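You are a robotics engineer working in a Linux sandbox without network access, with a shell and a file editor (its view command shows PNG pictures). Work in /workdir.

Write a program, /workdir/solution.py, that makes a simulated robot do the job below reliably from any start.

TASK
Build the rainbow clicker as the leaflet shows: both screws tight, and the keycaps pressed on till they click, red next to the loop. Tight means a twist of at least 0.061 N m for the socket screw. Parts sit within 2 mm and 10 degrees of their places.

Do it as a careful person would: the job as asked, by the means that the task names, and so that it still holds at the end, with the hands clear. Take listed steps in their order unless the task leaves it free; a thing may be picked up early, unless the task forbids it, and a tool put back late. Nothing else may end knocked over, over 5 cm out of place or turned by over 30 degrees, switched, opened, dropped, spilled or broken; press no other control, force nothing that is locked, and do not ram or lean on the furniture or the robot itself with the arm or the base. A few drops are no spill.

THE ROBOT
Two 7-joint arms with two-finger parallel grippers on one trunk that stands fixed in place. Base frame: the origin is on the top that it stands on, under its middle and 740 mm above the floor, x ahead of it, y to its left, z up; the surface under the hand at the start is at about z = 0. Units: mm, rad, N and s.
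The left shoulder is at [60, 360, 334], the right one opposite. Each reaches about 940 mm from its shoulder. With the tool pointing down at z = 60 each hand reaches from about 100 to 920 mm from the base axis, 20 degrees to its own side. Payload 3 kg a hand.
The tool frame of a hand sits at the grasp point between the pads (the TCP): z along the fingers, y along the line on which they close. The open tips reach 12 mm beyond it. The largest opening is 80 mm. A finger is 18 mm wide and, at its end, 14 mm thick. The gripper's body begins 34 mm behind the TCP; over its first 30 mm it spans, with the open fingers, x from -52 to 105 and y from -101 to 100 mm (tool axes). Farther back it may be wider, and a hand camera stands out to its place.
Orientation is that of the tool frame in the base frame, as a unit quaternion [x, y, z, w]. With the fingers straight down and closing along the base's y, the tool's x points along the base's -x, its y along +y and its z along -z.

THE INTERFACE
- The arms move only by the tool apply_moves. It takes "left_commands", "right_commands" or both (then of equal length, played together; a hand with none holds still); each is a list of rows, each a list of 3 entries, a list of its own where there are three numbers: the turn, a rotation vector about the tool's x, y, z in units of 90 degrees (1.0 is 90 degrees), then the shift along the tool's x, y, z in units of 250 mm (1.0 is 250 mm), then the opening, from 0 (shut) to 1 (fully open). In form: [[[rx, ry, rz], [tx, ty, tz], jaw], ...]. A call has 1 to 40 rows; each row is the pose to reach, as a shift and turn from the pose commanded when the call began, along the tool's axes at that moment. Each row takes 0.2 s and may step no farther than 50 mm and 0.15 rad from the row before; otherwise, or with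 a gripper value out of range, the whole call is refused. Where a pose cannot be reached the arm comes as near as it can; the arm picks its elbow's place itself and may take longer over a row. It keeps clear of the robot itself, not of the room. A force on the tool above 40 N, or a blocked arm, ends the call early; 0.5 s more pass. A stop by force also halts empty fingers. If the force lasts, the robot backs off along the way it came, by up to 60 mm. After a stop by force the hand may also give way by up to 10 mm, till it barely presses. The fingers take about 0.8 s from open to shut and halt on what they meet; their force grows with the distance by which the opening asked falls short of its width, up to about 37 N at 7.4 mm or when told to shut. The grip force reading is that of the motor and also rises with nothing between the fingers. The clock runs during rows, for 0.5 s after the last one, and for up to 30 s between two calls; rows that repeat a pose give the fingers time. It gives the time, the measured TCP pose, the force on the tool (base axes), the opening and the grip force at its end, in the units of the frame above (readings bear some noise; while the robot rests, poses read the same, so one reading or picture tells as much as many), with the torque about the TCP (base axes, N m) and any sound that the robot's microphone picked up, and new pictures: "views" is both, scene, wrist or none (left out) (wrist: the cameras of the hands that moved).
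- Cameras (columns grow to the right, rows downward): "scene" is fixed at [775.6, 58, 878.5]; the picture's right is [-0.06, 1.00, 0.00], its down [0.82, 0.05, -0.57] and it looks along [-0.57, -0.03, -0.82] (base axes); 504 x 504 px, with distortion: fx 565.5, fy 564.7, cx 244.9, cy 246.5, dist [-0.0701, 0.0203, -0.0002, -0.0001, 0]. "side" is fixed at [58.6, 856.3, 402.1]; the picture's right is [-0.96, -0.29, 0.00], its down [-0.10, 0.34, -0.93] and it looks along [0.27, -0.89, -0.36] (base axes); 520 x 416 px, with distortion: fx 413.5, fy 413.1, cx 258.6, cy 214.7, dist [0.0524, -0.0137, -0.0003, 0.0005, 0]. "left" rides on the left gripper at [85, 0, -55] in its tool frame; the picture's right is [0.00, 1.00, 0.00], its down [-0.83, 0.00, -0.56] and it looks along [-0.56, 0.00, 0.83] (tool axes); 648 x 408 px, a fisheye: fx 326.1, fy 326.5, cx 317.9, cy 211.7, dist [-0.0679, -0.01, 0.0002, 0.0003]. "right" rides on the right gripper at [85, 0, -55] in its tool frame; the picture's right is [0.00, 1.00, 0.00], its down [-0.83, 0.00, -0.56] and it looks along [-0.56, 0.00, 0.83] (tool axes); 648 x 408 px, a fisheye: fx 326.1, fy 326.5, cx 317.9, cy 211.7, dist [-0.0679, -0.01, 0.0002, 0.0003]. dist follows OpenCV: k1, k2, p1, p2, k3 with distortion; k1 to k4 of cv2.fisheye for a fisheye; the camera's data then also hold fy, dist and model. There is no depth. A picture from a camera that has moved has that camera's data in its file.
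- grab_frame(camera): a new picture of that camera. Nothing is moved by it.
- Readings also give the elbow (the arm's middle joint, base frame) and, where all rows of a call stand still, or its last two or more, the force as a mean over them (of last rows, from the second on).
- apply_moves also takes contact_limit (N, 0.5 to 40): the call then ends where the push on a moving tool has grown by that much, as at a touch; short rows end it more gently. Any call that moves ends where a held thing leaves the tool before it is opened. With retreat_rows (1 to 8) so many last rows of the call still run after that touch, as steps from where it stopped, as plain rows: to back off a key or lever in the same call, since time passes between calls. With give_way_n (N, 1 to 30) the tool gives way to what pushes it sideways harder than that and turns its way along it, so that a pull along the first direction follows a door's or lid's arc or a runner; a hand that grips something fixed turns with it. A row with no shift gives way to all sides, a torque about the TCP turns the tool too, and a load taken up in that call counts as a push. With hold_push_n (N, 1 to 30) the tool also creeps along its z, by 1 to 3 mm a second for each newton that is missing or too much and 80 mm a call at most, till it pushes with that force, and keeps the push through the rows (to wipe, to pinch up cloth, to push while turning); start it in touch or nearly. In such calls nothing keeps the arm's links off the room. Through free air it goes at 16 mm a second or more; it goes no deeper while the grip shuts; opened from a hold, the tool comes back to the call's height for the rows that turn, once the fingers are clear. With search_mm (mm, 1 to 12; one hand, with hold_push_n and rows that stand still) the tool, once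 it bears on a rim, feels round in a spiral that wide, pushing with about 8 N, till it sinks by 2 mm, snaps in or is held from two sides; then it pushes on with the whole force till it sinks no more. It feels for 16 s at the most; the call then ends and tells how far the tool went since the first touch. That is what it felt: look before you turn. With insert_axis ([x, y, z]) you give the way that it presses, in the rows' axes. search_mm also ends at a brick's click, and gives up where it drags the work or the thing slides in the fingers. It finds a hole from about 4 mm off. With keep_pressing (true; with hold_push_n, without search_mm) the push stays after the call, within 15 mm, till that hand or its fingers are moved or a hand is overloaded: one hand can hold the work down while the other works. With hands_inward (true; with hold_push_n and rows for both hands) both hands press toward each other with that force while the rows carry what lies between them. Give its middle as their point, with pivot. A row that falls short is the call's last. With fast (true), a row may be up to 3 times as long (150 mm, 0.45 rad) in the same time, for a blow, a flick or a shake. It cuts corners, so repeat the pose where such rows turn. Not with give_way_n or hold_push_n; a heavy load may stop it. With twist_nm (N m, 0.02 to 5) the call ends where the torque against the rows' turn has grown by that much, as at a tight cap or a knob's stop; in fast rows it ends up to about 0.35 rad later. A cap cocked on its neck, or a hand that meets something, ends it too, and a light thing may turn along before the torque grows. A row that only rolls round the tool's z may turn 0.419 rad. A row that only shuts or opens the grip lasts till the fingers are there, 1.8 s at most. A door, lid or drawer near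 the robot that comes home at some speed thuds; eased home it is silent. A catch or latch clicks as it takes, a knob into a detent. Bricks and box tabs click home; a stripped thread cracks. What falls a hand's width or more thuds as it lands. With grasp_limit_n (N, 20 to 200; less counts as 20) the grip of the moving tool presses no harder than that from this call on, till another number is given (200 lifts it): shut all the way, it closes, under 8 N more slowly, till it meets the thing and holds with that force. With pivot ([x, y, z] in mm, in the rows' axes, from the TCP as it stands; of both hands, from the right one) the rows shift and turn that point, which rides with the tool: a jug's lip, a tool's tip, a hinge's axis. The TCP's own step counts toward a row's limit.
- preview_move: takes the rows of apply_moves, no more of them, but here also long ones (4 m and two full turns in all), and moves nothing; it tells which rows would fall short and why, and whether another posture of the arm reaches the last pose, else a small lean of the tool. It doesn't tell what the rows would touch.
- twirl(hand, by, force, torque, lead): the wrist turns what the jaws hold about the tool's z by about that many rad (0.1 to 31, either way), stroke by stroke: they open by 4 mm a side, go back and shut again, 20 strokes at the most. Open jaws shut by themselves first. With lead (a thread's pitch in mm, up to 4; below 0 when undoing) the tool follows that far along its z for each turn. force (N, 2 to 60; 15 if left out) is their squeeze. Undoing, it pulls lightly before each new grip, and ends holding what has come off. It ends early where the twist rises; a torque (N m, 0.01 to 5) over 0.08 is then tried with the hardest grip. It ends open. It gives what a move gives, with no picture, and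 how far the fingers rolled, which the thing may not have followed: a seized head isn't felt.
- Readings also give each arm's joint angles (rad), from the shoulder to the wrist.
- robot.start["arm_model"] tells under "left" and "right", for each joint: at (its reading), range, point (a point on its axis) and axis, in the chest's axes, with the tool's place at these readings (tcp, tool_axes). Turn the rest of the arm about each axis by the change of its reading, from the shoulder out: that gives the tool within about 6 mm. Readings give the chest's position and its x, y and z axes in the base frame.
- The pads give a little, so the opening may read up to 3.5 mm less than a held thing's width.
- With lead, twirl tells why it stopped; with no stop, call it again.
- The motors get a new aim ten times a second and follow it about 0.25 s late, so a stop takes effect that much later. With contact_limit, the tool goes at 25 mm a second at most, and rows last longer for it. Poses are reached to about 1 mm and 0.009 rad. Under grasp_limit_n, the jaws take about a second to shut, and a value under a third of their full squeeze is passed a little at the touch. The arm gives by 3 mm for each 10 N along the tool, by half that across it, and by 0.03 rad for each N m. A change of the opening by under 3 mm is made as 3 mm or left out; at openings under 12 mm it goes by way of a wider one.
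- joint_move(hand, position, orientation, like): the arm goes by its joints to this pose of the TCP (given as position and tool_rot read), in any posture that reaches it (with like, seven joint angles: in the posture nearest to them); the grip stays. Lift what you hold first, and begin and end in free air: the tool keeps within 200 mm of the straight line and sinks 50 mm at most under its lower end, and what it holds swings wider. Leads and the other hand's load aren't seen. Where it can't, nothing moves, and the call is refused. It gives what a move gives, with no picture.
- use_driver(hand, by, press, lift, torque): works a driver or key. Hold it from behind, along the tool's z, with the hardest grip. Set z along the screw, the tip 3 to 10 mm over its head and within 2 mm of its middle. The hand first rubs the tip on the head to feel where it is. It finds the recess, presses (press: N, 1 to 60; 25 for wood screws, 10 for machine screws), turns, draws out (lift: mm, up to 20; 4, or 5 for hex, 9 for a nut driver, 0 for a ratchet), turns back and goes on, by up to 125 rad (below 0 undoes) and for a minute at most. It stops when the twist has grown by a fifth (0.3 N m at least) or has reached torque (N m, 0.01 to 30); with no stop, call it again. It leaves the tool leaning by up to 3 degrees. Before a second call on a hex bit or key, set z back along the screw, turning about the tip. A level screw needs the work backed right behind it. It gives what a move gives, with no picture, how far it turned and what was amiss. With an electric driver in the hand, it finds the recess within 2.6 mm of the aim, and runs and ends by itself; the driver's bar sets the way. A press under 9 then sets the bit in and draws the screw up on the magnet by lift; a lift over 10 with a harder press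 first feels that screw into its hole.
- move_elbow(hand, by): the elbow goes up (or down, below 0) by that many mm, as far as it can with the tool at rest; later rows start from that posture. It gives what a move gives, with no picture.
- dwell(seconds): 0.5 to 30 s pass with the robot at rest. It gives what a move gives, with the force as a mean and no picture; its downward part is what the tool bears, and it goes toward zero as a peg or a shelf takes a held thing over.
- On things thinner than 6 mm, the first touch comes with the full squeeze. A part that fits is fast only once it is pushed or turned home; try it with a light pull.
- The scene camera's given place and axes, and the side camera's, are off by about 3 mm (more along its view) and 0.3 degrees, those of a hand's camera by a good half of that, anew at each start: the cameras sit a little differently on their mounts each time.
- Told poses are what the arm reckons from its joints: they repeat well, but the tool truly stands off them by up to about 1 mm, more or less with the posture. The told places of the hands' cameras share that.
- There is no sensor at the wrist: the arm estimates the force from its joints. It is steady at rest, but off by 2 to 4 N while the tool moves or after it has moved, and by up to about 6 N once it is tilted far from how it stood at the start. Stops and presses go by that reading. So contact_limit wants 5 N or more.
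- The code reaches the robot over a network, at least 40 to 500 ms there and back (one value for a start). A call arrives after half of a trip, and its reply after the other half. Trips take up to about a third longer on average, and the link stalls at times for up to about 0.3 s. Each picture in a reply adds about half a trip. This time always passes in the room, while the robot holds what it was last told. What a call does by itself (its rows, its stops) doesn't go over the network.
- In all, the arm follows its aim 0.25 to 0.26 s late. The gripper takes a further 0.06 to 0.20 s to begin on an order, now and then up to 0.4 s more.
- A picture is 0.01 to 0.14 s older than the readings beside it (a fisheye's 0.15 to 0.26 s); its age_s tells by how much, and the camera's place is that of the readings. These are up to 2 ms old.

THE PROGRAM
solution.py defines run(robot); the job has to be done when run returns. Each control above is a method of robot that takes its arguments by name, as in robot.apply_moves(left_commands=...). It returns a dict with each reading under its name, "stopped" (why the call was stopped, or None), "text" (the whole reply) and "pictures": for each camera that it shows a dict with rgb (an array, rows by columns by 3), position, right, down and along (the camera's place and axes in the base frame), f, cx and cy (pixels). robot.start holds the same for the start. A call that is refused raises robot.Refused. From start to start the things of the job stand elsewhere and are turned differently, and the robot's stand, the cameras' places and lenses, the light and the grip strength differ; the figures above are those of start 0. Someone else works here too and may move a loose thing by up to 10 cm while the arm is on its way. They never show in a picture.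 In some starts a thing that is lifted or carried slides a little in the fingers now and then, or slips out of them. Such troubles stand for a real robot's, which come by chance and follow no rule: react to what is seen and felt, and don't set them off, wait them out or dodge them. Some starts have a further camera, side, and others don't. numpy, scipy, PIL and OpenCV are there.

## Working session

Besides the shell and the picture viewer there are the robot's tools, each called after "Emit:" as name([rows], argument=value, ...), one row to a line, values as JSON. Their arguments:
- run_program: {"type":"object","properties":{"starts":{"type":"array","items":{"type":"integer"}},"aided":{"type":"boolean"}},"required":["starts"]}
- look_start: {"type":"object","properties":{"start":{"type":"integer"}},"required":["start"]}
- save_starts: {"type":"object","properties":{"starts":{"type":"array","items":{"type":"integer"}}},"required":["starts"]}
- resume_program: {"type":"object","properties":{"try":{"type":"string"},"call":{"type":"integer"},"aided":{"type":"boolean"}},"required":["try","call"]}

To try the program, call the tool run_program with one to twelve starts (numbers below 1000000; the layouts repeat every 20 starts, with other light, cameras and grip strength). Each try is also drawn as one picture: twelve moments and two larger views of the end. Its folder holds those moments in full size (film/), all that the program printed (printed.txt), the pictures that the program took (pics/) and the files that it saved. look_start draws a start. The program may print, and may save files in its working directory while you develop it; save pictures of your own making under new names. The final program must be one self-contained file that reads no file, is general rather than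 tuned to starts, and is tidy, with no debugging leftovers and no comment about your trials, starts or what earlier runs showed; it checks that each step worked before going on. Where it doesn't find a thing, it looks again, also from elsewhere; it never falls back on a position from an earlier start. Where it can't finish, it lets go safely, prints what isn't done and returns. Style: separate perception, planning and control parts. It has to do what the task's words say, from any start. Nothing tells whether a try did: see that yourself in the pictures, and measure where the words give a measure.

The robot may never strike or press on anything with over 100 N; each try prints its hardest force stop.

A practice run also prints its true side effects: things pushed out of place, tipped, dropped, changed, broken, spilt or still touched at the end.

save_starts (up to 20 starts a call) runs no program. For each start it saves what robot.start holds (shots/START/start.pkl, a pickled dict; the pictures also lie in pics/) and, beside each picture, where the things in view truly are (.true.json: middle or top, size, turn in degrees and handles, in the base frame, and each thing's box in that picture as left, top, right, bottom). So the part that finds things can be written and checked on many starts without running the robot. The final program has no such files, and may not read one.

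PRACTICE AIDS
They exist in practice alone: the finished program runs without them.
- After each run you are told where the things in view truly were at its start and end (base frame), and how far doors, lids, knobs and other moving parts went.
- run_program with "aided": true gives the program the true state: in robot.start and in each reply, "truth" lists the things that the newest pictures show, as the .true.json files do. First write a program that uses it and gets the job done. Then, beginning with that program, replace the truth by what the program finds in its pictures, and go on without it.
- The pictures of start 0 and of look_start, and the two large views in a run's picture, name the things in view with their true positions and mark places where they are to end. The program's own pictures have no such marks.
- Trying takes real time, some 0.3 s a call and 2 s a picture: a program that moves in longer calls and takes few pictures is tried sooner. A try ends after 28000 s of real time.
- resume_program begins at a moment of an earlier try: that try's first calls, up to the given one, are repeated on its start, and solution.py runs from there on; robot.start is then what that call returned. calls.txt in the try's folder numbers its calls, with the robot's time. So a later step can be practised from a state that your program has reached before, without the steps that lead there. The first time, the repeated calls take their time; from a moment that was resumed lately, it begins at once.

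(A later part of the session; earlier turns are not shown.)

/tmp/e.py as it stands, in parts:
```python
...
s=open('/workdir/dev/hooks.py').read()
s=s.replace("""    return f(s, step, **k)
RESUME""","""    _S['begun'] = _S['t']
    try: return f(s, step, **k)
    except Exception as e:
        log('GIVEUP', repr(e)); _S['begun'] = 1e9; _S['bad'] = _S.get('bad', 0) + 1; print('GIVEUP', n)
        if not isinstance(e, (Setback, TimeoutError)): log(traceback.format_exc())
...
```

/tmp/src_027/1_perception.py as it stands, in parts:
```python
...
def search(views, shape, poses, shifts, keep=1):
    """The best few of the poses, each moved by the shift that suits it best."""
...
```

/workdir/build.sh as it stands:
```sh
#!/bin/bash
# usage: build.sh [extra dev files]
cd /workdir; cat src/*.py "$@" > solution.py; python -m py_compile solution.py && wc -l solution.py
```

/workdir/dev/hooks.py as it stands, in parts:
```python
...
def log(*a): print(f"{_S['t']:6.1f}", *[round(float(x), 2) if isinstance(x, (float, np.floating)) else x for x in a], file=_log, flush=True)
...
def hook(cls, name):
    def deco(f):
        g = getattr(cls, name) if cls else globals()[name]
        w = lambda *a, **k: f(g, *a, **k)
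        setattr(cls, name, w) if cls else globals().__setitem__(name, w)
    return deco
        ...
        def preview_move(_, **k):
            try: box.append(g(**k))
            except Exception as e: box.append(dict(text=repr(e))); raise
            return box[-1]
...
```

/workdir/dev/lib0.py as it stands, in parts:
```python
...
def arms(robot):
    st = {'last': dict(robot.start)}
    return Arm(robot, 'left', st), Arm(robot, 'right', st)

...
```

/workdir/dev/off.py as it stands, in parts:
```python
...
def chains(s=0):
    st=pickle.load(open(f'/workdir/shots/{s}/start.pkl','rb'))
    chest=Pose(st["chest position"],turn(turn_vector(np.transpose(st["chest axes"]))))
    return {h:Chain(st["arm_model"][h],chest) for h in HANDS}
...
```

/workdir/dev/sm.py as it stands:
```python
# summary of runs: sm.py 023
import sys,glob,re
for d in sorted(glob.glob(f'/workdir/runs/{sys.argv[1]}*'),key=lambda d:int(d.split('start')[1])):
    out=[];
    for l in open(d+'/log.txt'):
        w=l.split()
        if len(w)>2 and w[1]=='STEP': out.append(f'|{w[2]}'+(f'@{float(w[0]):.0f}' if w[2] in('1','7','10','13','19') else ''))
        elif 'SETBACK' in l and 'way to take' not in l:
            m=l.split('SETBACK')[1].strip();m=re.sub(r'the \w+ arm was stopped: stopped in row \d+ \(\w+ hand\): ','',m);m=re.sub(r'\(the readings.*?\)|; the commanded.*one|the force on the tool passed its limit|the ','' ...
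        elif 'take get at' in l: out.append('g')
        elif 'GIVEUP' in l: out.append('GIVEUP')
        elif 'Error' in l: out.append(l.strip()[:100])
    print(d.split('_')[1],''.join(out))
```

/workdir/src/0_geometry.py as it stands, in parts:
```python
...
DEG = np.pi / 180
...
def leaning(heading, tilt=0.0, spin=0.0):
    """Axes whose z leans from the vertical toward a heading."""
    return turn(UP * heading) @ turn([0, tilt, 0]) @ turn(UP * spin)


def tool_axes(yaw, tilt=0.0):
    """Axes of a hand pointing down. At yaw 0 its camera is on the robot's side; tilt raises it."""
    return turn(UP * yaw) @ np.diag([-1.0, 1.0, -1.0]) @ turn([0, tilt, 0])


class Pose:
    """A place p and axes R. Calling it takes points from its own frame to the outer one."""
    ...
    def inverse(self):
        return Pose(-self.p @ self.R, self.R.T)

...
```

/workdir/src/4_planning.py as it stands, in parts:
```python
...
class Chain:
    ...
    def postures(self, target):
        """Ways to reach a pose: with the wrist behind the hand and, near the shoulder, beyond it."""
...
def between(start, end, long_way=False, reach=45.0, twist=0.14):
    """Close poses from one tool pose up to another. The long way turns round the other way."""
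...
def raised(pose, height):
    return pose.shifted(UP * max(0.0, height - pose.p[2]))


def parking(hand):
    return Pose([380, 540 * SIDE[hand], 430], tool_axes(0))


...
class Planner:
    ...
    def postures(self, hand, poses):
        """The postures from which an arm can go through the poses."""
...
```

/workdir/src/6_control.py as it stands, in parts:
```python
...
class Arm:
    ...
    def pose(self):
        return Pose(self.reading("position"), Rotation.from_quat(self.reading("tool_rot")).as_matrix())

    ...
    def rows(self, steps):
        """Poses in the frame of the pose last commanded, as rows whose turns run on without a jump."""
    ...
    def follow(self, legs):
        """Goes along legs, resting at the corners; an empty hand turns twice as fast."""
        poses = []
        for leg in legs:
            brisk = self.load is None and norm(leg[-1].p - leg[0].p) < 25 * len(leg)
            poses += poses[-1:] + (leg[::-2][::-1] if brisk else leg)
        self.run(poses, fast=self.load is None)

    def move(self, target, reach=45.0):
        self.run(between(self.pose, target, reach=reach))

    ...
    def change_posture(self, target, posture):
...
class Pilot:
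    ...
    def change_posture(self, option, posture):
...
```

Emit:
run_program(starts=[3,5,11,14,15,17,9,13], aided=true)

```text
start 3: the program ran to its end; ended at 2336 s after 1537 calls; force stops 0; side effects: none; picture: runs/028_start3/film.png
truly, at the start (base frame, mm): key switch middle [270.0, 170.0, 13.0], turned 34.0 degrees; key switch middle [237.0, 123.0, 13.0], turned -41.0 degrees; key switch middle [166.0, 235.0, 5.0], turned 146.0 degrees; key switch middle [444.0, -240.0, 13.0], turned -31.0 degrees; key switch middle [341.0, 130.0, 13.0], turned -85.0 degrees; key switch middle [198.0, 56.0, 5.0], turned -11.0 degrees; top plate middle [374.0, -89.0, 16.0], turned -84.0 degrees; keycap middle [369.0, -290.0, 10.0], turned -74.0 degrees; keycap middle [292.0, -372.0, 9.0], turned -139.0 degrees; keycap middle [364.0, -246.0, 10.0], turned -81.0 degrees; keycap middle [302.0, -224.0, 10.0], turned -88.0 degrees; keycap middle [397.0, -348.0, 10.0], turned -55.0 degrees; keycap middle [239.0, -326.0, 8.0], turned 82.0 degrees; socket screw middle [457.0, 137.0, -1.0], turned 136.0 degrees; socket screw middle [417.0, 27.0, 7.0], turned -107.0 degrees; hex screwdriver middle [442.0, -318.0, 56.0], turned -84.0 degrees
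truly, at the end (base frame, mm): key switch middle [282.0, -59.0, 24.0], turned 95.0 degrees; key switch middle [290.0, -137.0, 24.0], turned 95.0 degrees; key switch middle [292.0, -163.0, 24.0], turned 5.0 degrees; key switch middle [280.0, -33.0, 24.0], turned 5.0 degrees; key switch middle [285.0, -85.0, 24.0], turned 5.0 degrees; key switch middle [287.0, -111.0, 24.0], turned -85.0 degrees; top plate middle [286.0, -98.0, 24.0], turned -85.0 degrees; keycap middle [280.0, -33.0, 37.0], turned -84.0 degrees; keycap middle [282.0, -59.0, 37.0], turned 95.0 degrees; keycap middle [285.0, -85.0, 37.0], turned -175.0 degrees; keycap middle [287.0, -111.0, 37.0], turned -175.0 degrees; keycap middle [290.0, -137.0, 37.0], turned -85.0 degrees; keycap middle [292.0, -163.0, 37.0], turned 5.0 degrees; socket screw middle [294.0, -192.0, 24.0], turned -49.0 degrees; socket screw middle [277.0, -4.0, 24.0], turned 90.0 degrees; hex screwdriver middle [441.0, -320.0, 56.0], turned -84.0 degrees
The clicker is built.

start 5: the program ran to its end; ended at 1823 s after 1151 calls; force stops 0; side effects: none; picture: runs/028_start5/film.png
truly, at the start (base frame, mm): key switch middle [278.0, 343.0, 5.0], turned 19.0 degrees; key switch middle [302.0, 405.0, 7.0], turned 63.0 degrees; key switch middle [101.0, 191.0, 7.0], turned -158.0 degrees; key switch middle [498.0, 228.0, 4.0], turned 136.0 degrees; key switch middle [417.0, 96.0, 15.0], turned 159.0 degrees; key switch middle [175.0, 202.0, 7.0], turned -62.0 degrees; top plate middle [362.0, 41.0, 18.0], turned -97.0 degrees; keycap middle [314.0, -155.0, 12.0], turned -87.0 degrees; keycap middle [226.0, -238.0, 4.0], turned -97.0 degrees; keycap middle [319.0, -110.0, 12.0], turned -94.0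 degrees; keycap middle [283.0, -94.0, 12.0], turned 165.0 degrees; keycap middle [298.0, -242.0, 4.0], turned 131.0 degrees; keycap middle [174.0, -195.0, 9.0], turned -119.0 degrees; socket screw middle [401.0, 227.0, 9.0], turned -27.0 degrees; socket screw middle [418.0, 168.0, 9.0], turned -129.0 degrees; clicker leaflet middle [582.0, -71.0, 130.0], turned -94.0 degrees
truly, at the end (base frame, mm): key switch middle [272.0, 38.0, 26.0], turned -97.0 degrees; key switch middle [269.0, 12.0, 26.0], turned 173.0 degrees; key switch middle [275.0, 64.0, 26.0], turned -7.0 degrees; key switch middle [266.0, -14.0, 26.0], turned -6.0 degrees; key switch middle [281.0, 115.0, 26.0], turned 83.0 degrees; key switch middle [278.0, 90.0, 26.0], turned -97.0 degrees; top plate middle [274.0, 51.0, 26.0], turned 83.0 degrees; keycap middle [281.0, 115.0, 39.0], turned -97.0 degrees; keycap middle [278.0, 90.0, 39.0], turned 173.0 degrees; keycap middle [275.0, 64.0, 39.0], turned -7.0 degrees; keycap middle [272.0, 38.0, 39.0], turned -96.0 degrees; keycap middle [269.0, 12.0, 39.0], turned -7.0 degrees; keycap middle [266.0, -14.0, 39.0], turned 84.0 degrees; socket screw middle [284.0, 144.0, 25.0], turned -69.0 degrees; socket screw middle [263.0, -42.0, 25.0], turned -159.0 degrees; folded yellow t-shirt middle [427.0, -411.0, 37.0], turned -95.0 degrees
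The clicker is built.

start 11: the program ran to its end; ended at 2478 s after 1465 calls; force stops 0; side effects: none; picture: runs/028_start11/film.png
truly, at the start (base frame, mm): key switch middle [203.0, 77.0, 10.0], turned -90.0 degrees; key switch middle [200.0, 130.0, 10.0], turned -153.0 degrees; key switch middle [210.0, 253.0, 10.0], turned 37.0 degrees; key switch middle [465.0, 33.0, 2.0], turned -27.0 degrees; key switch middle [390.0, 64.0, 10.0], turned 36.0 degrees; key switch middle [269.0, 286.0, 2.0], turned -149.0 degrees; top plate middle [352.0, 6.0, 13.0], turned -84.0 degrees; keycap middle [348.0, -196.0, 7.0], turned -74.0 degrees; keycap middle [233.0, -293.0, 3.0], turned -158.0 degrees; keycap middle [363.0, -139.0, 7.0], turned -36.0 degrees; keycap middle [197.0, -128.0, -1.0], turned -4.0 degrees; keycap middle [375.0, -273.0, 3.0], turned 98.0 degrees; keycap middle [307.0, -259.0, 7.0], turned 157.0 degrees; socket screw middle [396.0, 234.0, 4.0], turned -107.0 degrees; socket screw middle [447.0, 164.0, -4.0], turned -66.0 degrees; folded yellow t-shirt middle [514.0, -421.0, 32.0], turned -83.0 degrees
truly, at the end (base frame, mm): key switch middle [259.0, 37.0, 21.0], turned -84.0 degrees; key switch middle [265.0, -15.0, 21.0], turned -84.0 degrees; key switch middle [262.0, 11.0, 21.0], turned 6.0 degrees; key switch middle [270.0, -66.0, 21.0], turned -174.0 degrees; key switch middle [257.0, 63.0, 21.0], turned 96.0 degrees; key switch middle [267.0, -41.0, 21.0], turned 96.0 degrees; top plate middle [264.0, -2.0, 21.0], turned -84.0 degrees; keycap middle [257.0, 63.0, 34.0], turned 96.0 degrees; keycap middle [259.0, 37.0, 34.0], turned 96.0 degrees; keycap middle [262.0, 11.0, 34.0], turned -84.0 degrees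; keycap middle [265.0, -15.0, 34.0], turned -84.0 degrees; keycap middle [267.0, -41.0, 34.0], turned 6.0 degrees; keycap middle [270.0, -66.0, 34.0], turned 96.0 degrees; socket screw middle [253.0, 92.0, 20.0], turned -64.0 degrees; socket screw middle [273.0, -95.0, 20.0], turned -81.0 degrees; yellow t-shirt middle [404.0, 451.0, 26.0], its own corners (two of the hem, then the upper outer ends) [[417.0, 386.0, -6.0], [408.0, 434.0, -6.0], [500.0, 495.0, -6.0], [337.0, 389.0, -6.0]], the middle of its top edge [409.0, 530.0, -6.0], 19% lying open
The clicker is built.

start 14: the program ran to its end; ended at 995 s after 940 calls; force stops 0; side effects: none; picture: runs/028_start14/film.png
truly, at the start (base frame, mm): key switch middle [123.0, 144.0, 1.0], turned -127.0 degrees; key switch middle [181.0, 210.0, 9.0], turned 112.0 degrees; key switch middle [173.0, 260.0, 9.0], turned -117.0 degrees; key switch middle [382.0, 139.0, 9.0], turned 177.0 degrees; key switch middle [428.0, 191.0, 1.0], turned 170.0 degrees; key switch middle [160.0, 159.0, 1.0], turned -3.0 degrees; top plate middle [329.0, 32.0, 11.0], turned -87.0 degrees; keycap middle [314.0, -169.0, 6.0], turned -77.0 degrees; keycap middle [258.0, -245.0, 5.0], turned -32.0 degrees; keycap middle [312.0, -124.0, 6.0], turned -84.0 degrees; keycap middle [175.0, -124.0, 2.0], turned -161.0 degrees; keycap middle [316.0, -214.0, 6.0], turned -70.0 degrees; keycap middle [259.0, -172.0, 6.0], turned -98.0 degrees; socket screw middle [329.0, 206.0, 3.0], turned -61.0 degrees; socket screw middle [433.0, 130.0, -5.0], turned -178.0 degrees; clicker leaflet middle [576.0, -25.0, 124.0], turned -87.0 degrees
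truly, at the end (base frame, mm): key switch middle [240.0, 14.0, 20.0], turned -87.0 degrees; key switch middle [241.0, -12.0, 20.0], turned 93.0 degrees; key switch middle [242.0, -37.0, 20.0], turned -87.0 degrees; key switch middle [236.0, 92.0, 20.0], turned 3.0 degrees; key switch middle [238.0, 40.0, 20.0], turned 93.0 degrees; key switch middle [237.0, 66.0, 20.0], turned -177.0 degrees; top plate middle [239.0, 27.0, 20.0], turned -87.0 degrees; keycap middle [314.0, -169.0, 6.0], turned -77.0 degrees; keycap middle [258.0, -246.0, 5.0], turned -32.0 degrees; keycap middle [312.0, -124.0, 6.0], turned -84.0 degrees; keycap middle [174.0, -125.0, 2.0], turned -162.0 degrees; keycap middle [316.0, -214.0, 6.0], turned -70.0 degrees; keycap middle [259.0, -172.0, 6.0], turned -98.0 degrees; socket screw middle [233.0, 120.0, 24.0], turned -14.0 degrees; socket screw middle [244.0, -66.0, 24.0], turned 109.0 degrees; clicker case middle [239.0, 35.0, 8.0], turned -87.0 degrees
GIVEUP 10
GIVEUP 11
GIVEUP 12
CRASH SystemExit()

start 15: the program ran to its end; ended at 1414 s after 1111 calls; force stops 0; side effects: none; picture: runs/028_start15/film.png
truly, at the start (base frame, mm): key switch middle [291.0, 308.0, 8.0], turned 35.0 degrees; key switch middle [222.0, 155.0, 16.0], turned -122.0 degrees; key switch middle [129.0, 213.0, 8.0], turned -174.0 degrees; key switch middle [319.0, 224.0, 16.0], turned 130.0 degrees; key switch middle [431.0, 43.0, 16.0], turned -82.0 degrees; key switch middle [233.0, 212.0, 16.0], turned -67.0 degrees; top plate middle [352.0, 1.0, 19.0], turned -91.0 degrees; keycap middle [325.0, -199.0, 13.0], turned -81.0 degrees; keycap middle [233.0, -242.0, 13.0], turned 176.0 degrees; keycap middle [325.0, -154.0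, 13.0], turned -88.0 degrees; keycap middle [255.0, -128.0, 13.0], turned 179.0 degrees; keycap middle [383.0, -285.0, 5.0], turned 90.0 degrees; keycap middle [206.0, -202.0, 13.0], turned 71.0 degrees; socket screw middle [377.0, 190.0, 10.0], turned -64.0 degrees; socket screw middle [462.0, 136.0, 2.0], turned 63.0 degrees; hex screwdriver middle [394.0, -235.0, 59.0], turned -91.0 degrees
truly, at the end (base frame, mm): key switch middle [261.0, -37.0, 27.0], turned -90.0 degrees; key switch middle [261.0, 15.0, 27.0], turned 179.0 degrees; key switch middle [261.0, -63.0, 27.0], turned 0.0 degrees; key switch middle [262.0, 67.0, 27.0], turned -1.0 degrees; key switch middle [262.0, 41.0, 27.0], turned -1.0 degrees; key switch middle [261.0, -11.0, 27.0], turned 0.0 degrees; top plate middle [261.0, 2.0, 27.0], turned -91.0 degrees; keycap middle [325.0, -199.0, 13.0], turned -81.0 degrees; keycap middle [233.0, -242.0, 13.0], turned 176.0 degrees; keycap middle [325.0, -154.0, 13.0], turned -88.0 degrees; keycap middle [255.0, -128.0, 13.0], turned 179.0 degrees; keycap middle [383.0, -285.0, 5.0], turned 90.0 degrees; keycap middle [206.0, -202.0, 13.0], turned 71.0 degrees; socket screw middle [262.0, 96.0, 32.0], turned -80.0 degrees; socket screw middle [261.0, -92.0, 32.0], turned 172.0 degrees; clicker case middle [261.0, 10.0, 16.0], turned -90.0 degrees
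GIVEUP 10
GIVEUP 11
GIVEUP 12
CRASH SystemExit()

start 17: the program ran to its end; ended at 2498 s after 1464 calls; force stops 0; side effects: none; picture: runs/028_start17/film.png
truly, at the start (base frame, mm): key switch middle [170.0, 222.0, 7.0], turned 9.0 degrees; key switch middle [184.0, 317.0, 7.0], turned -25.0 degrees; key switch middle [284.0, 243.0, 15.0], turned -101.0 degrees; key switch middle [438.0, 154.0, 7.0], turned 37.0 degrees; key switch middle [419.0, 277.0, 15.0], turned 32.0 degrees; key switch middle [289.0, 354.0, 7.0], turned 92.0 degrees; top plate middle [341.0, 43.0, 18.0], turned -87.0 degrees; keycap middle [325.0, -158.0, 12.0], turned -77.0 degrees; keycap middle [139.0, -85.0, 4.0], turned 86.0 degrees; keycap middle [323.0, -113.0, 12.0], turned -84.0 degrees; keycap middle [155.0, -136.0, 4.0], turned -109.0 degrees; keycap middle [327.0, -203.0, 12.0], turned -70.0 degrees; keycap middle [270.0, -160.0, 12.0], turned -98.0 degrees; socket screw middle [413.0, 240.0, 9.0], turned -176.0 degrees; socket screw middle [346.0, 170.0, 9.0], turned -46.0 degrees; hex screwdriver middle [396.0, -189.0, 58.0], turned -87.0 degrees
truly, at the end (base frame, mm): key switch middle [251.0, 42.0, 26.0], turned 4.0 degrees; key switch middle [254.0, -10.0, 26.0], turned 93.0 degrees; key switch middle [249.0, 68.0, 26.0], turned -177.0 degrees; key switch middle [252.0, 16.0, 26.0], turned 94.0 degrees; key switch middle [248.0, 94.0, 26.0], turned 93.0 degrees; key switch middle [255.0, -36.0, 26.0], turned -177.0 degrees; top plate middle [252.0, 28.0, 26.0], turned -87.0 degrees; keycap middle [328.0, -167.0, 12.0], turned -77.0 degrees; keycap middle [139.0, -85.0, 4.0], turned 86.0 degrees; keycap middle [326.0, -122.0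, 12.0], turned -84.0 degrees; keycap middle [155.0, -136.0, 4.0], turned -109.0 degrees; keycap middle [331.0, -212.0, 12.0], turned -70.0 degrees; keycap middle [274.0, -170.0, 12.0], turned -98.0 degrees; socket screw middle [257.0, -65.0, 30.0], turned -83.0 degrees; socket screw middle [246.0, 123.0, 27.0], turned -147.0 degrees; clicker case middle [251.0, 37.0, 14.0], turned -87.0 degrees
GIVEUP 10
GIVEUP 11
GIVEUP 12
CRASH SystemExit()

start 9: the program ran to its end; ended at 1676 s after 935 calls; force stops 0; side effects: none; picture: runs/028_start9/film.png
truly, at the start (base frame, mm): key switch middle [210.0, 134.0, 13.0], turned 1.0 degrees; key switch middle [148.0, 272.0, 5.0], turned -83.0 degrees; key switch middle [252.0, 196.0, 13.0], turned -45.0 degrees; key switch middle [454.0, 217.0, 5.0], turned 3.0 degrees; key switch middle [417.0, 48.0, 13.0], turned 102.0 degrees; key switch middle [219.0, 187.0, 13.0], turned 101.0 degrees; top plate middle [343.0, 21.0, 16.0], turned -91.0 degrees; keycap middle [316.0, -179.0, 10.0], turned -81.0 degrees; keycap middle [237.0, -266.0, 2.0], turned -54.0 degrees; keycap middle [316.0, -134.0, 10.0], turned -88.0 degrees; keycap middle [229.0, -137.0, 10.0], turned 156.0 degrees; keycap middle [306.0, -242.0, 10.0], turned -141.0 degrees; keycap middle [172.0, -152.0, 2.0], turned -25.0 degrees; socket screw middle [360.0, 211.0, 7.0], turned 105.0 degrees; socket screw middle [420.0, 171.0, 7.0], turned 136.0 degrees; hex screwdriver middle [385.0, -214.0, 56.0], turned -91.0 degrees
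truly, at the end (base frame, mm): key switch middle [253.0, 6.0, 24.0], turned 89.0 degrees; key switch middle [252.0, -46.0, 24.0], turned -1.0 degrees; key switch middle [254.0, 58.0, 24.0], turned -1.0 degrees; key switch middle [253.0, 32.0, 24.0], turned 89.0 degrees; key switch middle [254.0, 84.0, 24.0], turned 179.0 degrees; key switch middle [253.0, -20.0, 24.0], turned 179.0 degrees; top plate middle [253.0, 19.0, 24.0], turned -91.0 degrees; keycap middle [254.0, 84.0, 37.0], turned -1.0 degrees; keycap middle [254.0, 58.0, 37.0], turned 179.0 degrees; keycap middle [253.0, 32.0, 37.0], turned 179.0 degrees; keycap middle [253.0, 6.0, 37.0], turned 89.0 degrees; keycap middle [253.0, -20.0, 37.0], turned 89.0 degrees; keycap middle [252.0, -46.0, 37.0], turned -91.0 degrees; socket screw middle [252.0, -74.0, 24.0], turned -4.0 degrees; yellow t-shirt middle [448.0, 457.0, 29.0], its own corners (two of the hem, then the upper outer ends) [[453.0, 391.0, -3.0], [449.0, 440.0, -3.0], [548.0, 489.0, -3.0], [374.0, 404.0, -3.0]], the middle of its top edge [462.0, 535.0, -2.0], 19% lying open; folded yellow t-shirt middle [454.0, -422.0, 35.0], turned -90.0 degrees
The clicker is built.

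start 13: the program ran to its end; ended at 1441 s after 960 calls; force stops 0; side effects: clicker switch6 is still touched; picture: runs/028_start13/film.png
truly, at the start (base frame, mm): key switch middle [254.0, 100.0, 4.0], turned -122.0 degrees; key switch middle [283.0, 136.0, 4.0], turned 168.0 degrees; key switch middle [68.0, -97.0, 4.0], turned 9.0 degrees; key switch middle [389.0, -191.0, 12.0], turned -88.0 degrees; key switch middle [422.0, -253.0, 12.0], turned -126.0 degrees; key switch middle [104.0, 112.0, 4.0], turned 23.0 degrees; top plate middle [334.0, -187.0, 15.0], turned -89.0 degrees; keycap middle [310.0, -387.0, 9.0], turned -79.0 degrees; keycap middle [177.0, -413.0, 6.0], turned -103.0 degrees; keycap middle [310.0, -342.0, 9.0], turned -86.0 degrees; keycap middle [221.0, -332.0, 9.0], turned -23.0 degrees; keycap middle [311.0, -432.0, 9.0], turned -72.0 degrees; keycap middle [270.0, -387.0, 9.0], turned 110.0 degrees; socket screw middle [450.0, -6.0, -2.0], turned -40.0 degrees; socket screw middle [410.0, -94.0, 6.0], turned -110.0 degrees; clicker leaflet middle [583.0, -150.0, 128.0], turned -93.0 degrees
truly, at the end (base frame, mm): key switch middle [243.0, -148.0, 23.0], turned -179.0 degrees; key switch middle [283.0, 136.0, 4.0], turned 168.0 degrees; key switch middle [243.0, -174.0, 23.0], turned 0.0 degrees; key switch middle [242.0, -122.0, 23.0], turned 0.0 degrees; key switch middle [246.0, 208.0, 4.0], turned -90.0 degrees; key switch middle [320.0, 83.0, 329.0], turned 85.0 degrees; top plate middle [334.0, -187.0, 15.0], turned -89.0 degrees; keycap middle [310.0, -387.0, 9.0], turned -79.0 degrees; keycap middle [177.0, -413.0, 6.0], turned -102.0 degrees; keycap middle [310.0, -342.0, 9.0],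 turned -86.0 degrees; keycap middle [221.0, -332.0, 9.0], turned -23.0 degrees; keycap middle [311.0, -432.0, 9.0], turned -72.0 degrees; keycap middle [270.0, -387.0, 9.0], turned 110.0 degrees; socket screw middle [450.0, -6.0, -2.0], turned -40.0 degrees; socket screw middle [410.0, -94.0, 6.0], turned -110.0 degrees; yellow t-shirt middle [428.0, 251.0, 28.0], its own corners (two of the hem, then the upper outer ends) [[435.0, 186.0, -4.0], [430.0, 234.0, -4.0], [527.0, 286.0, -4.0], [356.0, 197.0, -4.0]], the middle of its top edge [440.0, 330.0, -3.0], 19% lying open
GIVEUP 4
GIVEUP 5
GIVEUP 6
CRASH SystemExit()
```

```bash
cd /workdir && python dev/sm.py 028 | cut -c1-900
```

```text
start3 |0|1@93|2[found no way to park v22][found no way to bring switch to its place v25]|3[found no way to park v30]|4|5[found no way to bring switch to its place v43]|6[found no way to bring switch to its place v51]g|7@835|8g|9g|10@1054[screw does not turn v132]|11|12|13@1481[red keycap has slid in fingers v145]+++++|14g|15|16g|17g|18[left arm fell short v205]g+[purple keycap has slid in fingers v210]+++|19@2328
start5 |0|1@110|2|3|4gg[found no way to bring switch to its place v41]|5[found no way to bring switch to its place v49]|6gg|7@848|8g|9g|10@1084|11|12|13@1393|14[found no way to bring orange keycap to its place v109]|15|16|17g|18g|19@1816
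start9 |0|1@112|2|3|4|5|6[found no way to park v42][found no way to bring switch to its place v49]|7@605|8g|9g|10@864|11|12|13@1246|14g|15|16|17g|18g|19@1670
start11 |0|1@116|2|3|4|5[found no way to park v40][found no way to bring switch to its place v43]|6g|7@663|8g|9g|10@944|11[screw does not turn v87]++|12|13@1618[red keycap does not go in v101]+|14g|15|16|17g|18[found no way to bring purple keycap to its place v138]|19@2466
start13 |0|1@134|2|3|4[found no way to bring switch to its place v35]++++++GIVEUP|5[found no way to bring switch to its place v58]++++++GIVEUP|6[found no way to bring switch to its place v79]++++++GIVEUP
start14 |0|1@98|2[found no way to bring switch to its place v25]|3|4|5|6g|7@517|8|9g[screw is no longer where it was v75]g|10@749[found no way to park v88][left arm cannot get out of way v88]++++++++++++++++++++++++++GIVEUP|11[found no way to park v88][left arm cannot get out of way v88]++++++++++++++++++++++++++GIVEUP|12[found no way to park v88][left arm cannot get out of way v88]++++++++++++++++++++++++++GIVEUP
start15 |0|1@107[found no way to bring switch to its place v20]g|2|3|4|5[found no way to bring switch to its place v46]+|6[found no way to bring switch to its place v57]|7@855|8g|9g|10@1110[found no way to park v88][left arm cannot get out of way v88]++++++++++++++++++++++++++GIVEUP|11[found no way to park v88][left arm cannot get out of way v88]++++++++++++++++++++++++++GIVEUP|12[found no way to park v88][left arm cannot get out of way v88]++++++++++++++++++++++++++GIVEUP
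start17 |0|1@105|2|3[found no way to bring switch to its place v30]|4|5g[left arm fell short v43]g|6[found no way to bring switch to its place v54]|7@670|8g|9g|10@923[screw does not turn v89]+GIVEUP|11[cannot find screwdriver v200]GIVEUP|12[cannot find screwdriver v292]GIVEUPif _S['t'] - _S.get('begun', 1e9) > 520: raise TimeoutErrorTimeoutError
```

View /workdir/runs/028_start5/film.png

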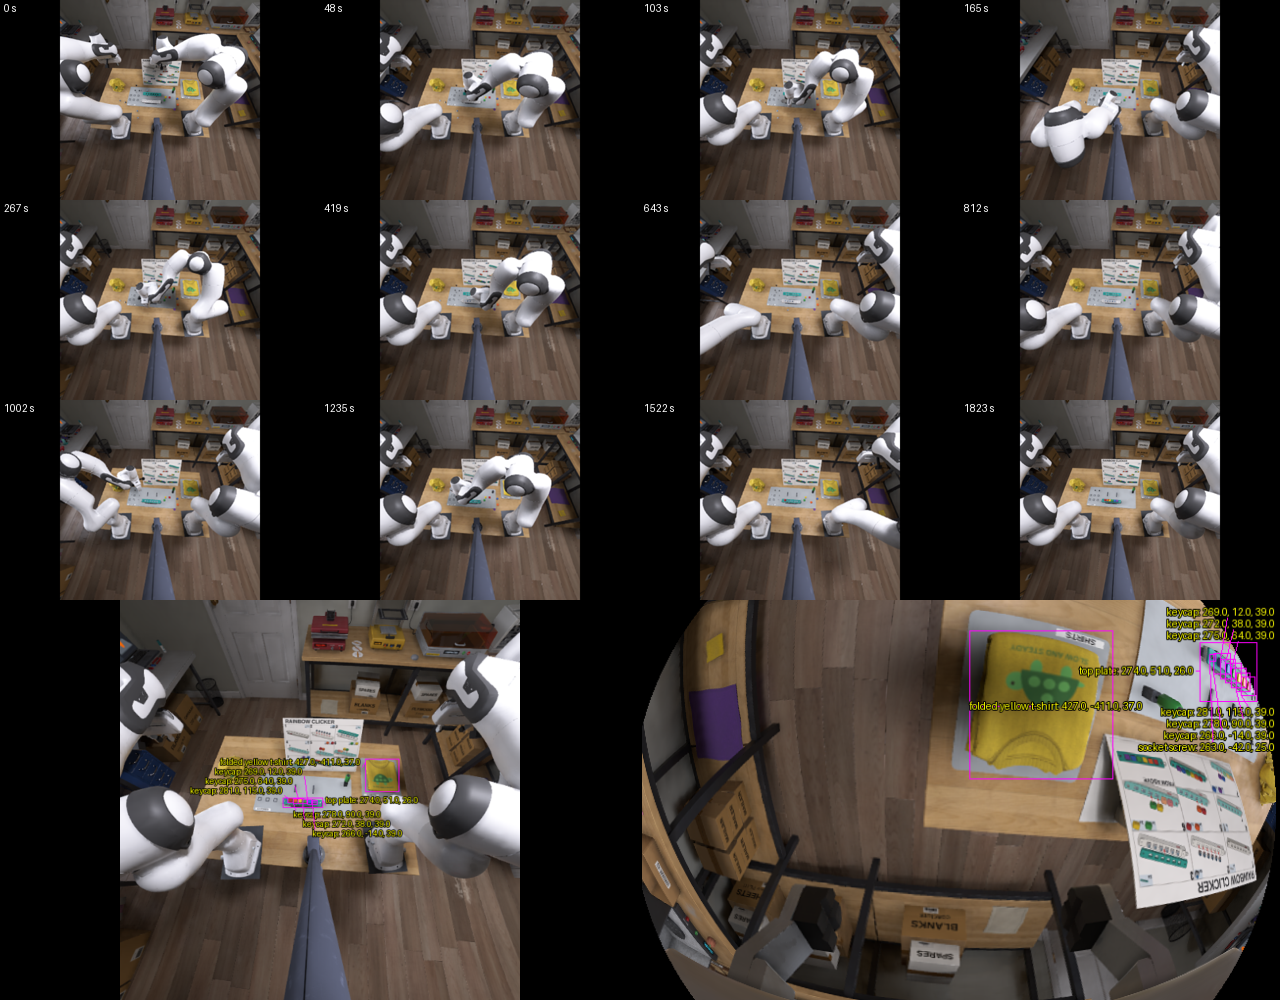

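```bash
cd /workdir && cat > dev/g.sh <<'E'
#!/bin/bash
# g.sh run_start pattern before after [count] [width]
grep -m${5:-1} -B${3:-3} -A${4:-1} -- "$2" /workdir/runs/${1%%:*}_start${1##*:}/log.txt | sed -E 's/ +/ /g; s/\[ /[/g; s/ \]/]/g' | cut -c1-${6:-190}
E
chmod +x dev/g.sh; dev/g.sh 028:14 "no way to bring" 14 8; echo; dev/g.sh 028:14 "cannot get out" 8 0; echo;  dev/g.sh 028:13 "no way to bring" 8 2
```

```text
 157.1 take see the switch left c3 [205. 126.45 48.57] y90.0 t165.0 [-0.9 -0.2 2.1 2.9 0.2 0.3 -0.6] cpu0.3
 157.8 fit switch [23, 24] [159.63 159.6 -8.38] y-1.6 t0.0 s0.70 True TRUE [0.4 -0.6 0.1] y-3.0 t0
 168.6 posture left True [-1.42 0.46 2.35 2.82 -1.65 1.83 0.45] [-0.51 -0.61 0. 2.4 0. 1.35 -0.51] [-0.52 -0.61 0. 2.4 0. 1.35 -0.52]
 169.8 preview no right [159.63 159.6 11.02] y-1.6 t180.0 18 row 14: other arm; short by 52.0 mm and 0.0 rad; another posture of
 169.8 preview no right [159.63 159.6 11.02] y-1.6 t180.0 15 row 12: other arm; short by 5.0 mm and 0.0 rad; another posture of 
 169.8 preview no right [159.63 159.6 11.02] y-1.6 t180.0 15 row 12: other arm; short by 6.0 mm and 0.0 rad; another posture of 
 109.7 posture right False [-0.63 -0.61 0.09 2.4 0.06 1.35 -0.57] [1.38 -0.02 -0. 2.18 -0. 0.98 1.41] [-0.63 -0.61 0.09 2.4 0.06 1.35 -0.57]
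 109.7 posture right False [-0.63 -0.61 0.09 2.4 0.06 1.35 -0.57] [1.38 -0.02 -0. 2.18 -0. 0.98 -1.73] [-0.63 -0.61 0.09 2.4 0.06 1.35 -0.57]
 177.2 posture left True [-0.52 -0.61 0. 2.4 0. 1.35 -0.52] [0.84 -0.77 0.4 2.73 2.73 -0.21 1.61] [0.85 -0.76 0.41 2.73 2.71 -0.21 1.65]
 180.7 take take the switch left c16 [159.63 159.6 11.02] y-1.6 t180.0 [1.1 0.3 0.2 2.7 2.6 -0.1 1.7] cpu1.0
 181.4 pick v25 d [-0.24 -0.61 0.] [0. -0. -2.] ag0.56 es0.73 TRUE [0.6 -0. 0.1] y-3.0 t0
 185.3 grip 13.0 [0.4 -1. 1.6] 28.8
 190.9 posture left False [0.49 -0.83 0.78 2.75 2.69 -0.31 1.62] [1.03 -0.61 0. 2.74 -0. 1.02 -0.49] [0.49 -0.83 0.78 2.75 2.69 -0.31 1.62]
 190.9 posture left False [0.49 -0.83 0.78 2.75 2.69 -0.31 1.62] [0.25 -0.73 0.72 2.89 -0.21 0.2 -3.49] [0.49 -0.83 0.78 2.75 2.69 -0.31 1.62]
 190.9 SETBACK found no way to bring the switch to its place v25
 192.3 elbow [0.53 -0.82 0.72 2.72 2.67 -0.35 1.6] [0.72 -0.73 0.69 2.8 2.27 -0.43 2.06]
 193.7 posture left False [0.72 -0.73 0.69 2.8 2.27 -0.43 2.06] [0.79 -0.2 -0. 2.39 0. 0.96 -2.36] [0.72 -0.73 0.69 2.8 2.27 -0.43 2.06]
 193.7 posture left False [0.72 -0.73 0.69 2.8 2.27 -0.43 2.06] [0.79 -0.2 -0. 2.39 0. 0.96 -2.88] [0.72 -0.73 0.69 2.8 2.27 -0.43 2.06]
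 193.7 posture left False [0.72 -0.73 0.69 2.8 2.27 -0.43 2.06] [0.79 -0.2 -0. 2.39 0. 0.96 -1.83] [0.72 -0.73 0.69 2.8 2.27 -0.43 2.06]
 193.7 posture left False [0.72 -0.73 0.69 2.8 2.27 -0.43 2.06] [0.79 -0.2 0. 2.39 0. 0.96 -1.31] [0.72 -0.73 0.69 2.8 2.27 -0.43 2.06]
 193.7 posture left False [0.72 -0.73 0.69 2.8 2.27 -0.43 2.06] [0.4 -0.22 0.38 2.39 0.1 0.96 -3.48] [0.72 -0.73 0.69 2.8 2.27 -0.43 2.06]
 193.7 posture left False [0.72 -0.73 0.69 2.8 2.27 -0.43 2.06] [0.79 -0.2 0. 2.39 0. 0.96 -0.78] [0.72 -0.73 0.69 2.8 2.27 -0.43 2.06]
 193.7 posture left False [0.72 -0.73 0.69 2.8 2.27 -0.43 2.06] [0.79 -0.2 0. 2.39 0. 0.96 -0.26] [0.72 -0.73 0.69 2.8 2.27 -0.43 2.06]

 748.8 preview no left [380. 540. 430.] y180.0 t180.0 18 row 2: other arm; short by 76.0 mm and 0.0 rad; another posture of 
 748.8 preview no left [380. 540. 430.] y180.0 t180.0 16 row 2: other arm; short by 83.0 mm and 0.0 rad; another posture of 
 748.8 preview no left [380. 540. 430.] y180.0 t180.0 14 row 1: other arm; short by 42.0 mm and 0.0 rad; another posture of 
 748.8 preview no left [234.3 -72.2 300.] y32.8 t130.3 6 row 3: other arm; short by 32.0 mm and 0.0 rad; another posture of 
 748.8 preview no left [249.56 -97.64 357.33] y57.1 t127.3 9 row 3: other arm; short by 14.0 mm and 0.0 rad; another posture of 
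 748.8 preview no left [258.78 -114.7 311.75] y56.8 t127.7 8 row 4: other arm; short by 31.0 mm and 0.052 rad; another posture o
 748.8 SETBACK found no way to park v88
 748.8 elbow [1.07 0.54 0.37 2.18 -1.03 1.24 -0.37] [1.36 0.5 0.07 2.19 -0.92 1.13 -0.43]
 760.9 SETBACK the left arm cannot get out of the way v88

 306.2 fit switch [33, 34] [422.69 -252.85 3.32] y55.1 t0.0 s0.69 True TRUE [-0.7 -0.1 -0.6] y-126.0 t0
 312.9 take take the switch right c22 [422.69 -252.85 22.72] y145.1 t180.0 [-0.1 0.2 0.3 2.7 -0.4 0.2 1.2] cpu0.1
 313.6 pick v35 d [0.09 0.13 0.] [0. 0. -1.6] ag0.69 es0.81 TRUE [-0.5 -0.1 -0.6] y-126.0 t0
 320.2 grip 13.0 [1.4 1.4 -1.4] 27.9
 324.6 posture right False [-0.17 -0.54 0.44 2.65 0.26 1.01 0.71] [1.37 -0.78 -0.8 2.7 -2.65 -0.33 -1.47] [-0.17 -0.54 0.44 2.65 0.26 1.01 0.71]
 324.6 posture right False [-0.17 -0.54 0.44 2.65 0.26 1.01 0.71] [0.07 -0.78 0.79 2.7 2.65 -0.33 -0.25] [-0.17 -0.54 0.44 2.65 0.26 1.01 0.71]
 324.6 posture right False [-0.17 -0.54 0.44 2.65 0.26 1.01 0.71] [1.37 -0.78 -0.8 2.7 -2.65 -0.32 1.67] [-0.17 -0.54 0.44 2.65 0.26 1.01 0.71]
 324.6 posture right False [-0.17 -0.54 0.44 2.65 0.26 1.01 0.71] [0.03 -0.78 0.84 2.7 2.62 -0.33 -3.36] [-0.17 -0.54 0.44 2.65 0.26 1.01 0.71]
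 324.6 SETBACK found no way to bring the switch to its place v35
 335.9 take lay the switch down right c33 [209.87 120.08 15.71] y150.0 t180.0 [-1. -0.6 2.4 2.3 0.9 0.5 1.2] cpu5.0
 339.0 press 4 went 3.5 to 11.98 [0. 2.2 3.7] 13.0
```

```bash
cd /workdir && cat > /tmp/x.py <<'E'
import re
@hook(Job,'steps')
def _(f,s):
    def exp():
        for arm in s.arms.values():
            above = raised(arm.pose, 345)
            arm.follow([between(arm.pose, above), between(above, parking(arm.hand))])
            arm.change_posture(parking(arm.hand), next(s.chains[arm.hand].postures(parking(arm.hand))))
        arm=s.arms['right'];out=[]
        arm.move(Pose([380,50,250],tool_axes(0)))
        for az in (-45,-65,-80):
            u=leaning(az*DEG)[:,0]
            for name,yaw,tilt in (('palm',az+90,0),('cam',az,0),('back',az+180,0),('wrist',az+180,50),('wristlow',az,-28)):
                row=[]
                for z in (20,80,140,200,260,320,380,440):
                    R=tool_axes(yaw*DEG,tilt*DEG);rs=np.linspace(460 if tilt else 360,140,33)
                    ps=[Pose(np.array([60,360,z])+u*r,R) for r in rs]
                    pre=between(arm.pose,ps[0])[::-5][::-1][:-1]
                    t=arm.robot.preview_move(**arm.rows([arm.pose.inverse@p for p in pre+ps]))['text']
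                    m=re.search(r'row (\d+): ([^;]*)',t)
                    k=int(m[1])-1-len(pre) if m else 32
                    row.append(f"{rs[k]:.0f}{m[2].split()[-1][:1] if m else ''}" if k>=0 else 'pre')
                    out.append((az,name,z,k,t,[(p.p,p.R) for p in pre+ps],len(pre)))
                log(az,name,' '.join(row))
        pickle.dump((out,{h:a.joints for h,a in s.arms.items()}),open('exp.pkl','wb'))
        log({re.search(r'row (\d+): ([^;]*)',o[4])[2] for o in out if 'row' in o[4]})
    return [('x',exp)]
E
./build.sh dev/hooks.py /tmp/x.py; dev/g.sh 028:17 "does not turn" 22 4 1 150
```

```text
2519 solution.py
 939.8 take see the screwdriver right c3 [420.26 -198.6 135.91] y180.0 t180.0 [-0.3 -0.1 0.7 2.7 0.1 0.5 0.3] cpu0.1
 943.6 take see the screwdriver right c3 [390.26 -181.28 135.91] y-60.0 t180.0 [0. -0.1 0.5 2.8 0.1 0.4 -1.7] cpu0.1
 946.6 take take the screwdriver right c0 [400.02 -198.36 90.91] y-87.2 t180.0 [-0. -0.1 0.5 2.8 0.1 0.4 -1.3] cpu0.1
 947.5 pick v88 d [-0.17 0. -0.] [0. 0. 2.] ag0.72 es0.63 TRUE [-0. 0.2 -0.6] y-87.0 t0
 956.1 grip 23.4 [0.9 -0.3 -0.2] 28.8
 962.6 take bring the screwdriver to its place right c32 [246.8 121.05 115.4] y141.0 t179.9 [0.3 0.3 0.8 2.3 -0.4 0.6 -2.2] cpu0.9
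 963.5 fit_driver v89 (array([-0.07, -0.23, 0.]), array([-0., -0., 0.]), 'TRUE [0.7 0.5 -0.1] y30.0 t0')
 963.5 measure_case v89 d [0.17 -0.12 -0.] [0. 0. 0.2] ag0.67 es0.78 
 967.6 press 6.5 went 6.5 to 111.29 [-2.2 -1.3 0.1] 23.4
 970.3 press 6.5 went 3.3 to 107.99 [-1.2 -1.9 2.4] 23.4
 971.6 tip [-0.53 0.23 84.69] -> [-0.41 0.23 84.49]
 979.2 spin [-94.7 0.3 17.] 16.6 -> [-94.4 -0.3 15.1] [-1. -2. 10.] tw 0.26 0.32 by 4.35 
 989.1 spin [-94.2 0.4 16.3] 15.9 -> [-94.5 2.3 16.] [-1. -2. 12.] tw 0.24 0.14 by 4.35 
 999.1 spin [-94.9 0.2 16.] 11.9 -> [-94.6 -0.4 12.4] [-2. 0. 3.] tw 0.16 0.23 by 4.35 
1009.8 spin [-94. 0.3 15.5] 11.6 -> [-94.1 0.4 11.8] [0. 0. 5.] tw 0.15 0.24 by 4.35 
1019.7 spin [-94.3 0.3 14.8] 13.7 -> [-94.1 -0.1 14.5] [-3. -4. 10.] tw 0.22 0.27 by 4.34 
1030.2 spin [-94.4 0.4 14.2] 13.5 -> [-94.3 0.7 11.2] [-2. -2. 6.] tw 0.13 0.15 by 4.35 
1040.3 spin [-94.8 0.6 14.1] 12.9 -> [-94.2 0.4 11.2] [-3. -1. 6.] tw 0.16 0.14 by 4.34 
1051.0 spin [-94.4 -0.2 14.1] 11.5 -> [-94.5 0.1 10.9] [-2. 1. 7.] tw 0.18 0.14 by 4.34 
1060.9 spin [-94.3 0.8 13.9] 10.2 -> [-94.4 2.2 14.] [0. -1. 10.] tw 0.24 0.15 by 4.34 
1070.5 spin [-94.1 1. 13.8] 8.8 -> [-94.2 1.7 13.7] [-2. -2. 10.] tw 0.2 0.16 by 4.35 
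1080.1 spin [-94.5 0.7 13.7] 10.8 -> [-94.7 1.4 13.5] [-2. -4. 10.] tw 0.19 0.06 by 4.34 
1083.4 SETBACK the screw does not turn v89
1091.4 take bring the screwdriver to its place right c32 [247.09 120.12 115.2] y171.0 t179.9 [0.8 0.2 0.3 2.3 -0.2 0.6 -2.9] cpu0.3
1092.3 fit_driver v90 (array([-1.44, 0.01, 0.]), array([-0., -0., -0.]), 'TRUE [1.1 2.4 0.3] y60.0 t1')
1092.3 measure_case v90 d [-0.23 0.1 -0.] [0. -0. -0.3] ag0.61 es0.64 
1096.3 press 6.5 went 6.4 to 110.39 [-1.7 0.9 1.1] 23.4
```

Emit:
run_program(starts=[0], aided=true)

```text
start 0: the program ran to its end; ended at 46 s after 125 calls; force stops 0; side effects: none; picture: runs/029_start0/film.png
truly, at the start (base frame, mm): key switch middle [167.0, 190.0, 7.0], turned 40.0 degrees; key switch middle [200.0, 234.0, 17.0], turned 102.0 degrees; key switch middle [284.0, 280.0, 17.0], turned -49.0 degrees; key switch middle [480.0, 0.0, 9.0], turned -30.0 degrees; key switch middle [438.0, 57.0, 17.0], turned -90.0 degrees; key switch middle [205.0, 395.0, 9.0], turned 9.0 degrees; top plate middle [362.0, 36.0, 20.0], turned -85.0 degrees; keycap middle [354.0, -165.0, 14.0], turned -75.0 degrees; keycap middle [164.0, -239.0, 6.0], turned 135.0 degrees; keycap middle [382.0, -122.0, 14.0], turned 134.0 degrees; keycap middle [310.0, -105.0, 14.0], turned 29.0 degrees; keycap middle [358.0, -210.0, 14.0], turned -68.0 degrees; keycap middle [224.0, -198.0, 12.0], turned -34.0 degrees; socket screw middle [378.0, 210.0, 11.0], turned -95.0 degrees; socket screw middle [403.0, 140.0, 11.0], turned -94.0 degrees; hex screwdriver middle [427.0, -194.0, 60.0], turned -85.0 degrees
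truly, at the end (base frame, mm): key switch middle [167.0, 190.0, 7.0], turned 40.0 degrees; key switch middle [200.0, 234.0, 17.0], turned 102.0 degrees; key switch middle [284.0, 280.0, 17.0], turned -49.0 degrees; key switch middle [480.0, 0.0, 9.0], turned -30.0 degrees; key switch middle [438.0, 57.0, 17.0], turned -90.0 degrees; key switch middle [205.0, 395.0, 9.0], turned 9.0 degrees; top plate middle [362.0, 36.0, 20.0], turned -85.0 degrees; keycap middle [354.0, -165.0, 14.0], turned -75.0 degrees; keycap middle [164.0, -239.0, 6.0], turned 135.0 degrees; keycap middle [382.0, -122.0, 14.0], turned 134.0 degrees; keycap middle [310.0, -105.0, 14.0], turned 29.0 degrees; keycap middle [358.0, -210.0, 14.0], turned -68.0 degrees; keycap middle [224.0, -198.0, 12.0], turned -34.0 degrees; socket screw middle [378.0, 210.0, 11.0], turned -95.0 degrees; socket screw middle [403.0, 140.0, 11.0], turned -94.0 degrees; clicker board middle [332.0, 33.0, 21.0], turned -85.0 degrees
GIVEUP 0
The clicker is built.
```

```bash
cd /workdir && cut -c1-150 runs/029_start0/log.txt | head -19 | tail -16
```

```text
  15.6 -45 palm 202b 202b 181a 229a 243a 236a 195a 140
  15.6 -45 cam 209b 209b 195a 188a 243a 236a 161a 161a
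  15.6 -45 back 154b 174a 181a 181a 195a 188a 147a 140
  15.6 -45 wrist 310b 300a 360a 370a 340a 280a 230a 280a
  15.6 -45 wristlow 260b 290a 300a 290a 240a 260a 260a 260a
  15.6 -65 palm 202b 202b 188a 243a 250a 250a 202a 140
  15.6 -65 cam 209b 209b 188a 195b 257a 250a 202a 216a
  15.6 -65 back 154a 188a 188a 195a 202a 195a 147a 140
  15.6 -65 wrist 310b 310a 360a 370a 350a 290a 240a 280a
  15.6 -65 wristlow 420b 400b 390b 370b 350b 330b 300b 310a
  15.6 -80 palm 360b 202b 188a 236a 250b 243b 202b 147a
  15.6 -80 cam 360b 360b 360b 360b 360b 353b 339b 332b
  15.6 -80 back 360b 181a 188a 188a 195a 195a 147a 147a
  15.6 -80 wrist 450b 390b 360a 370a 350a 300a 260a 340a
  15.6 -80 wristlow 460b 460b 460b 460b 460b 460b 440b 420b
  15.6 GIVEUP TypeError("'NoneType' object is not subscriptable")
```

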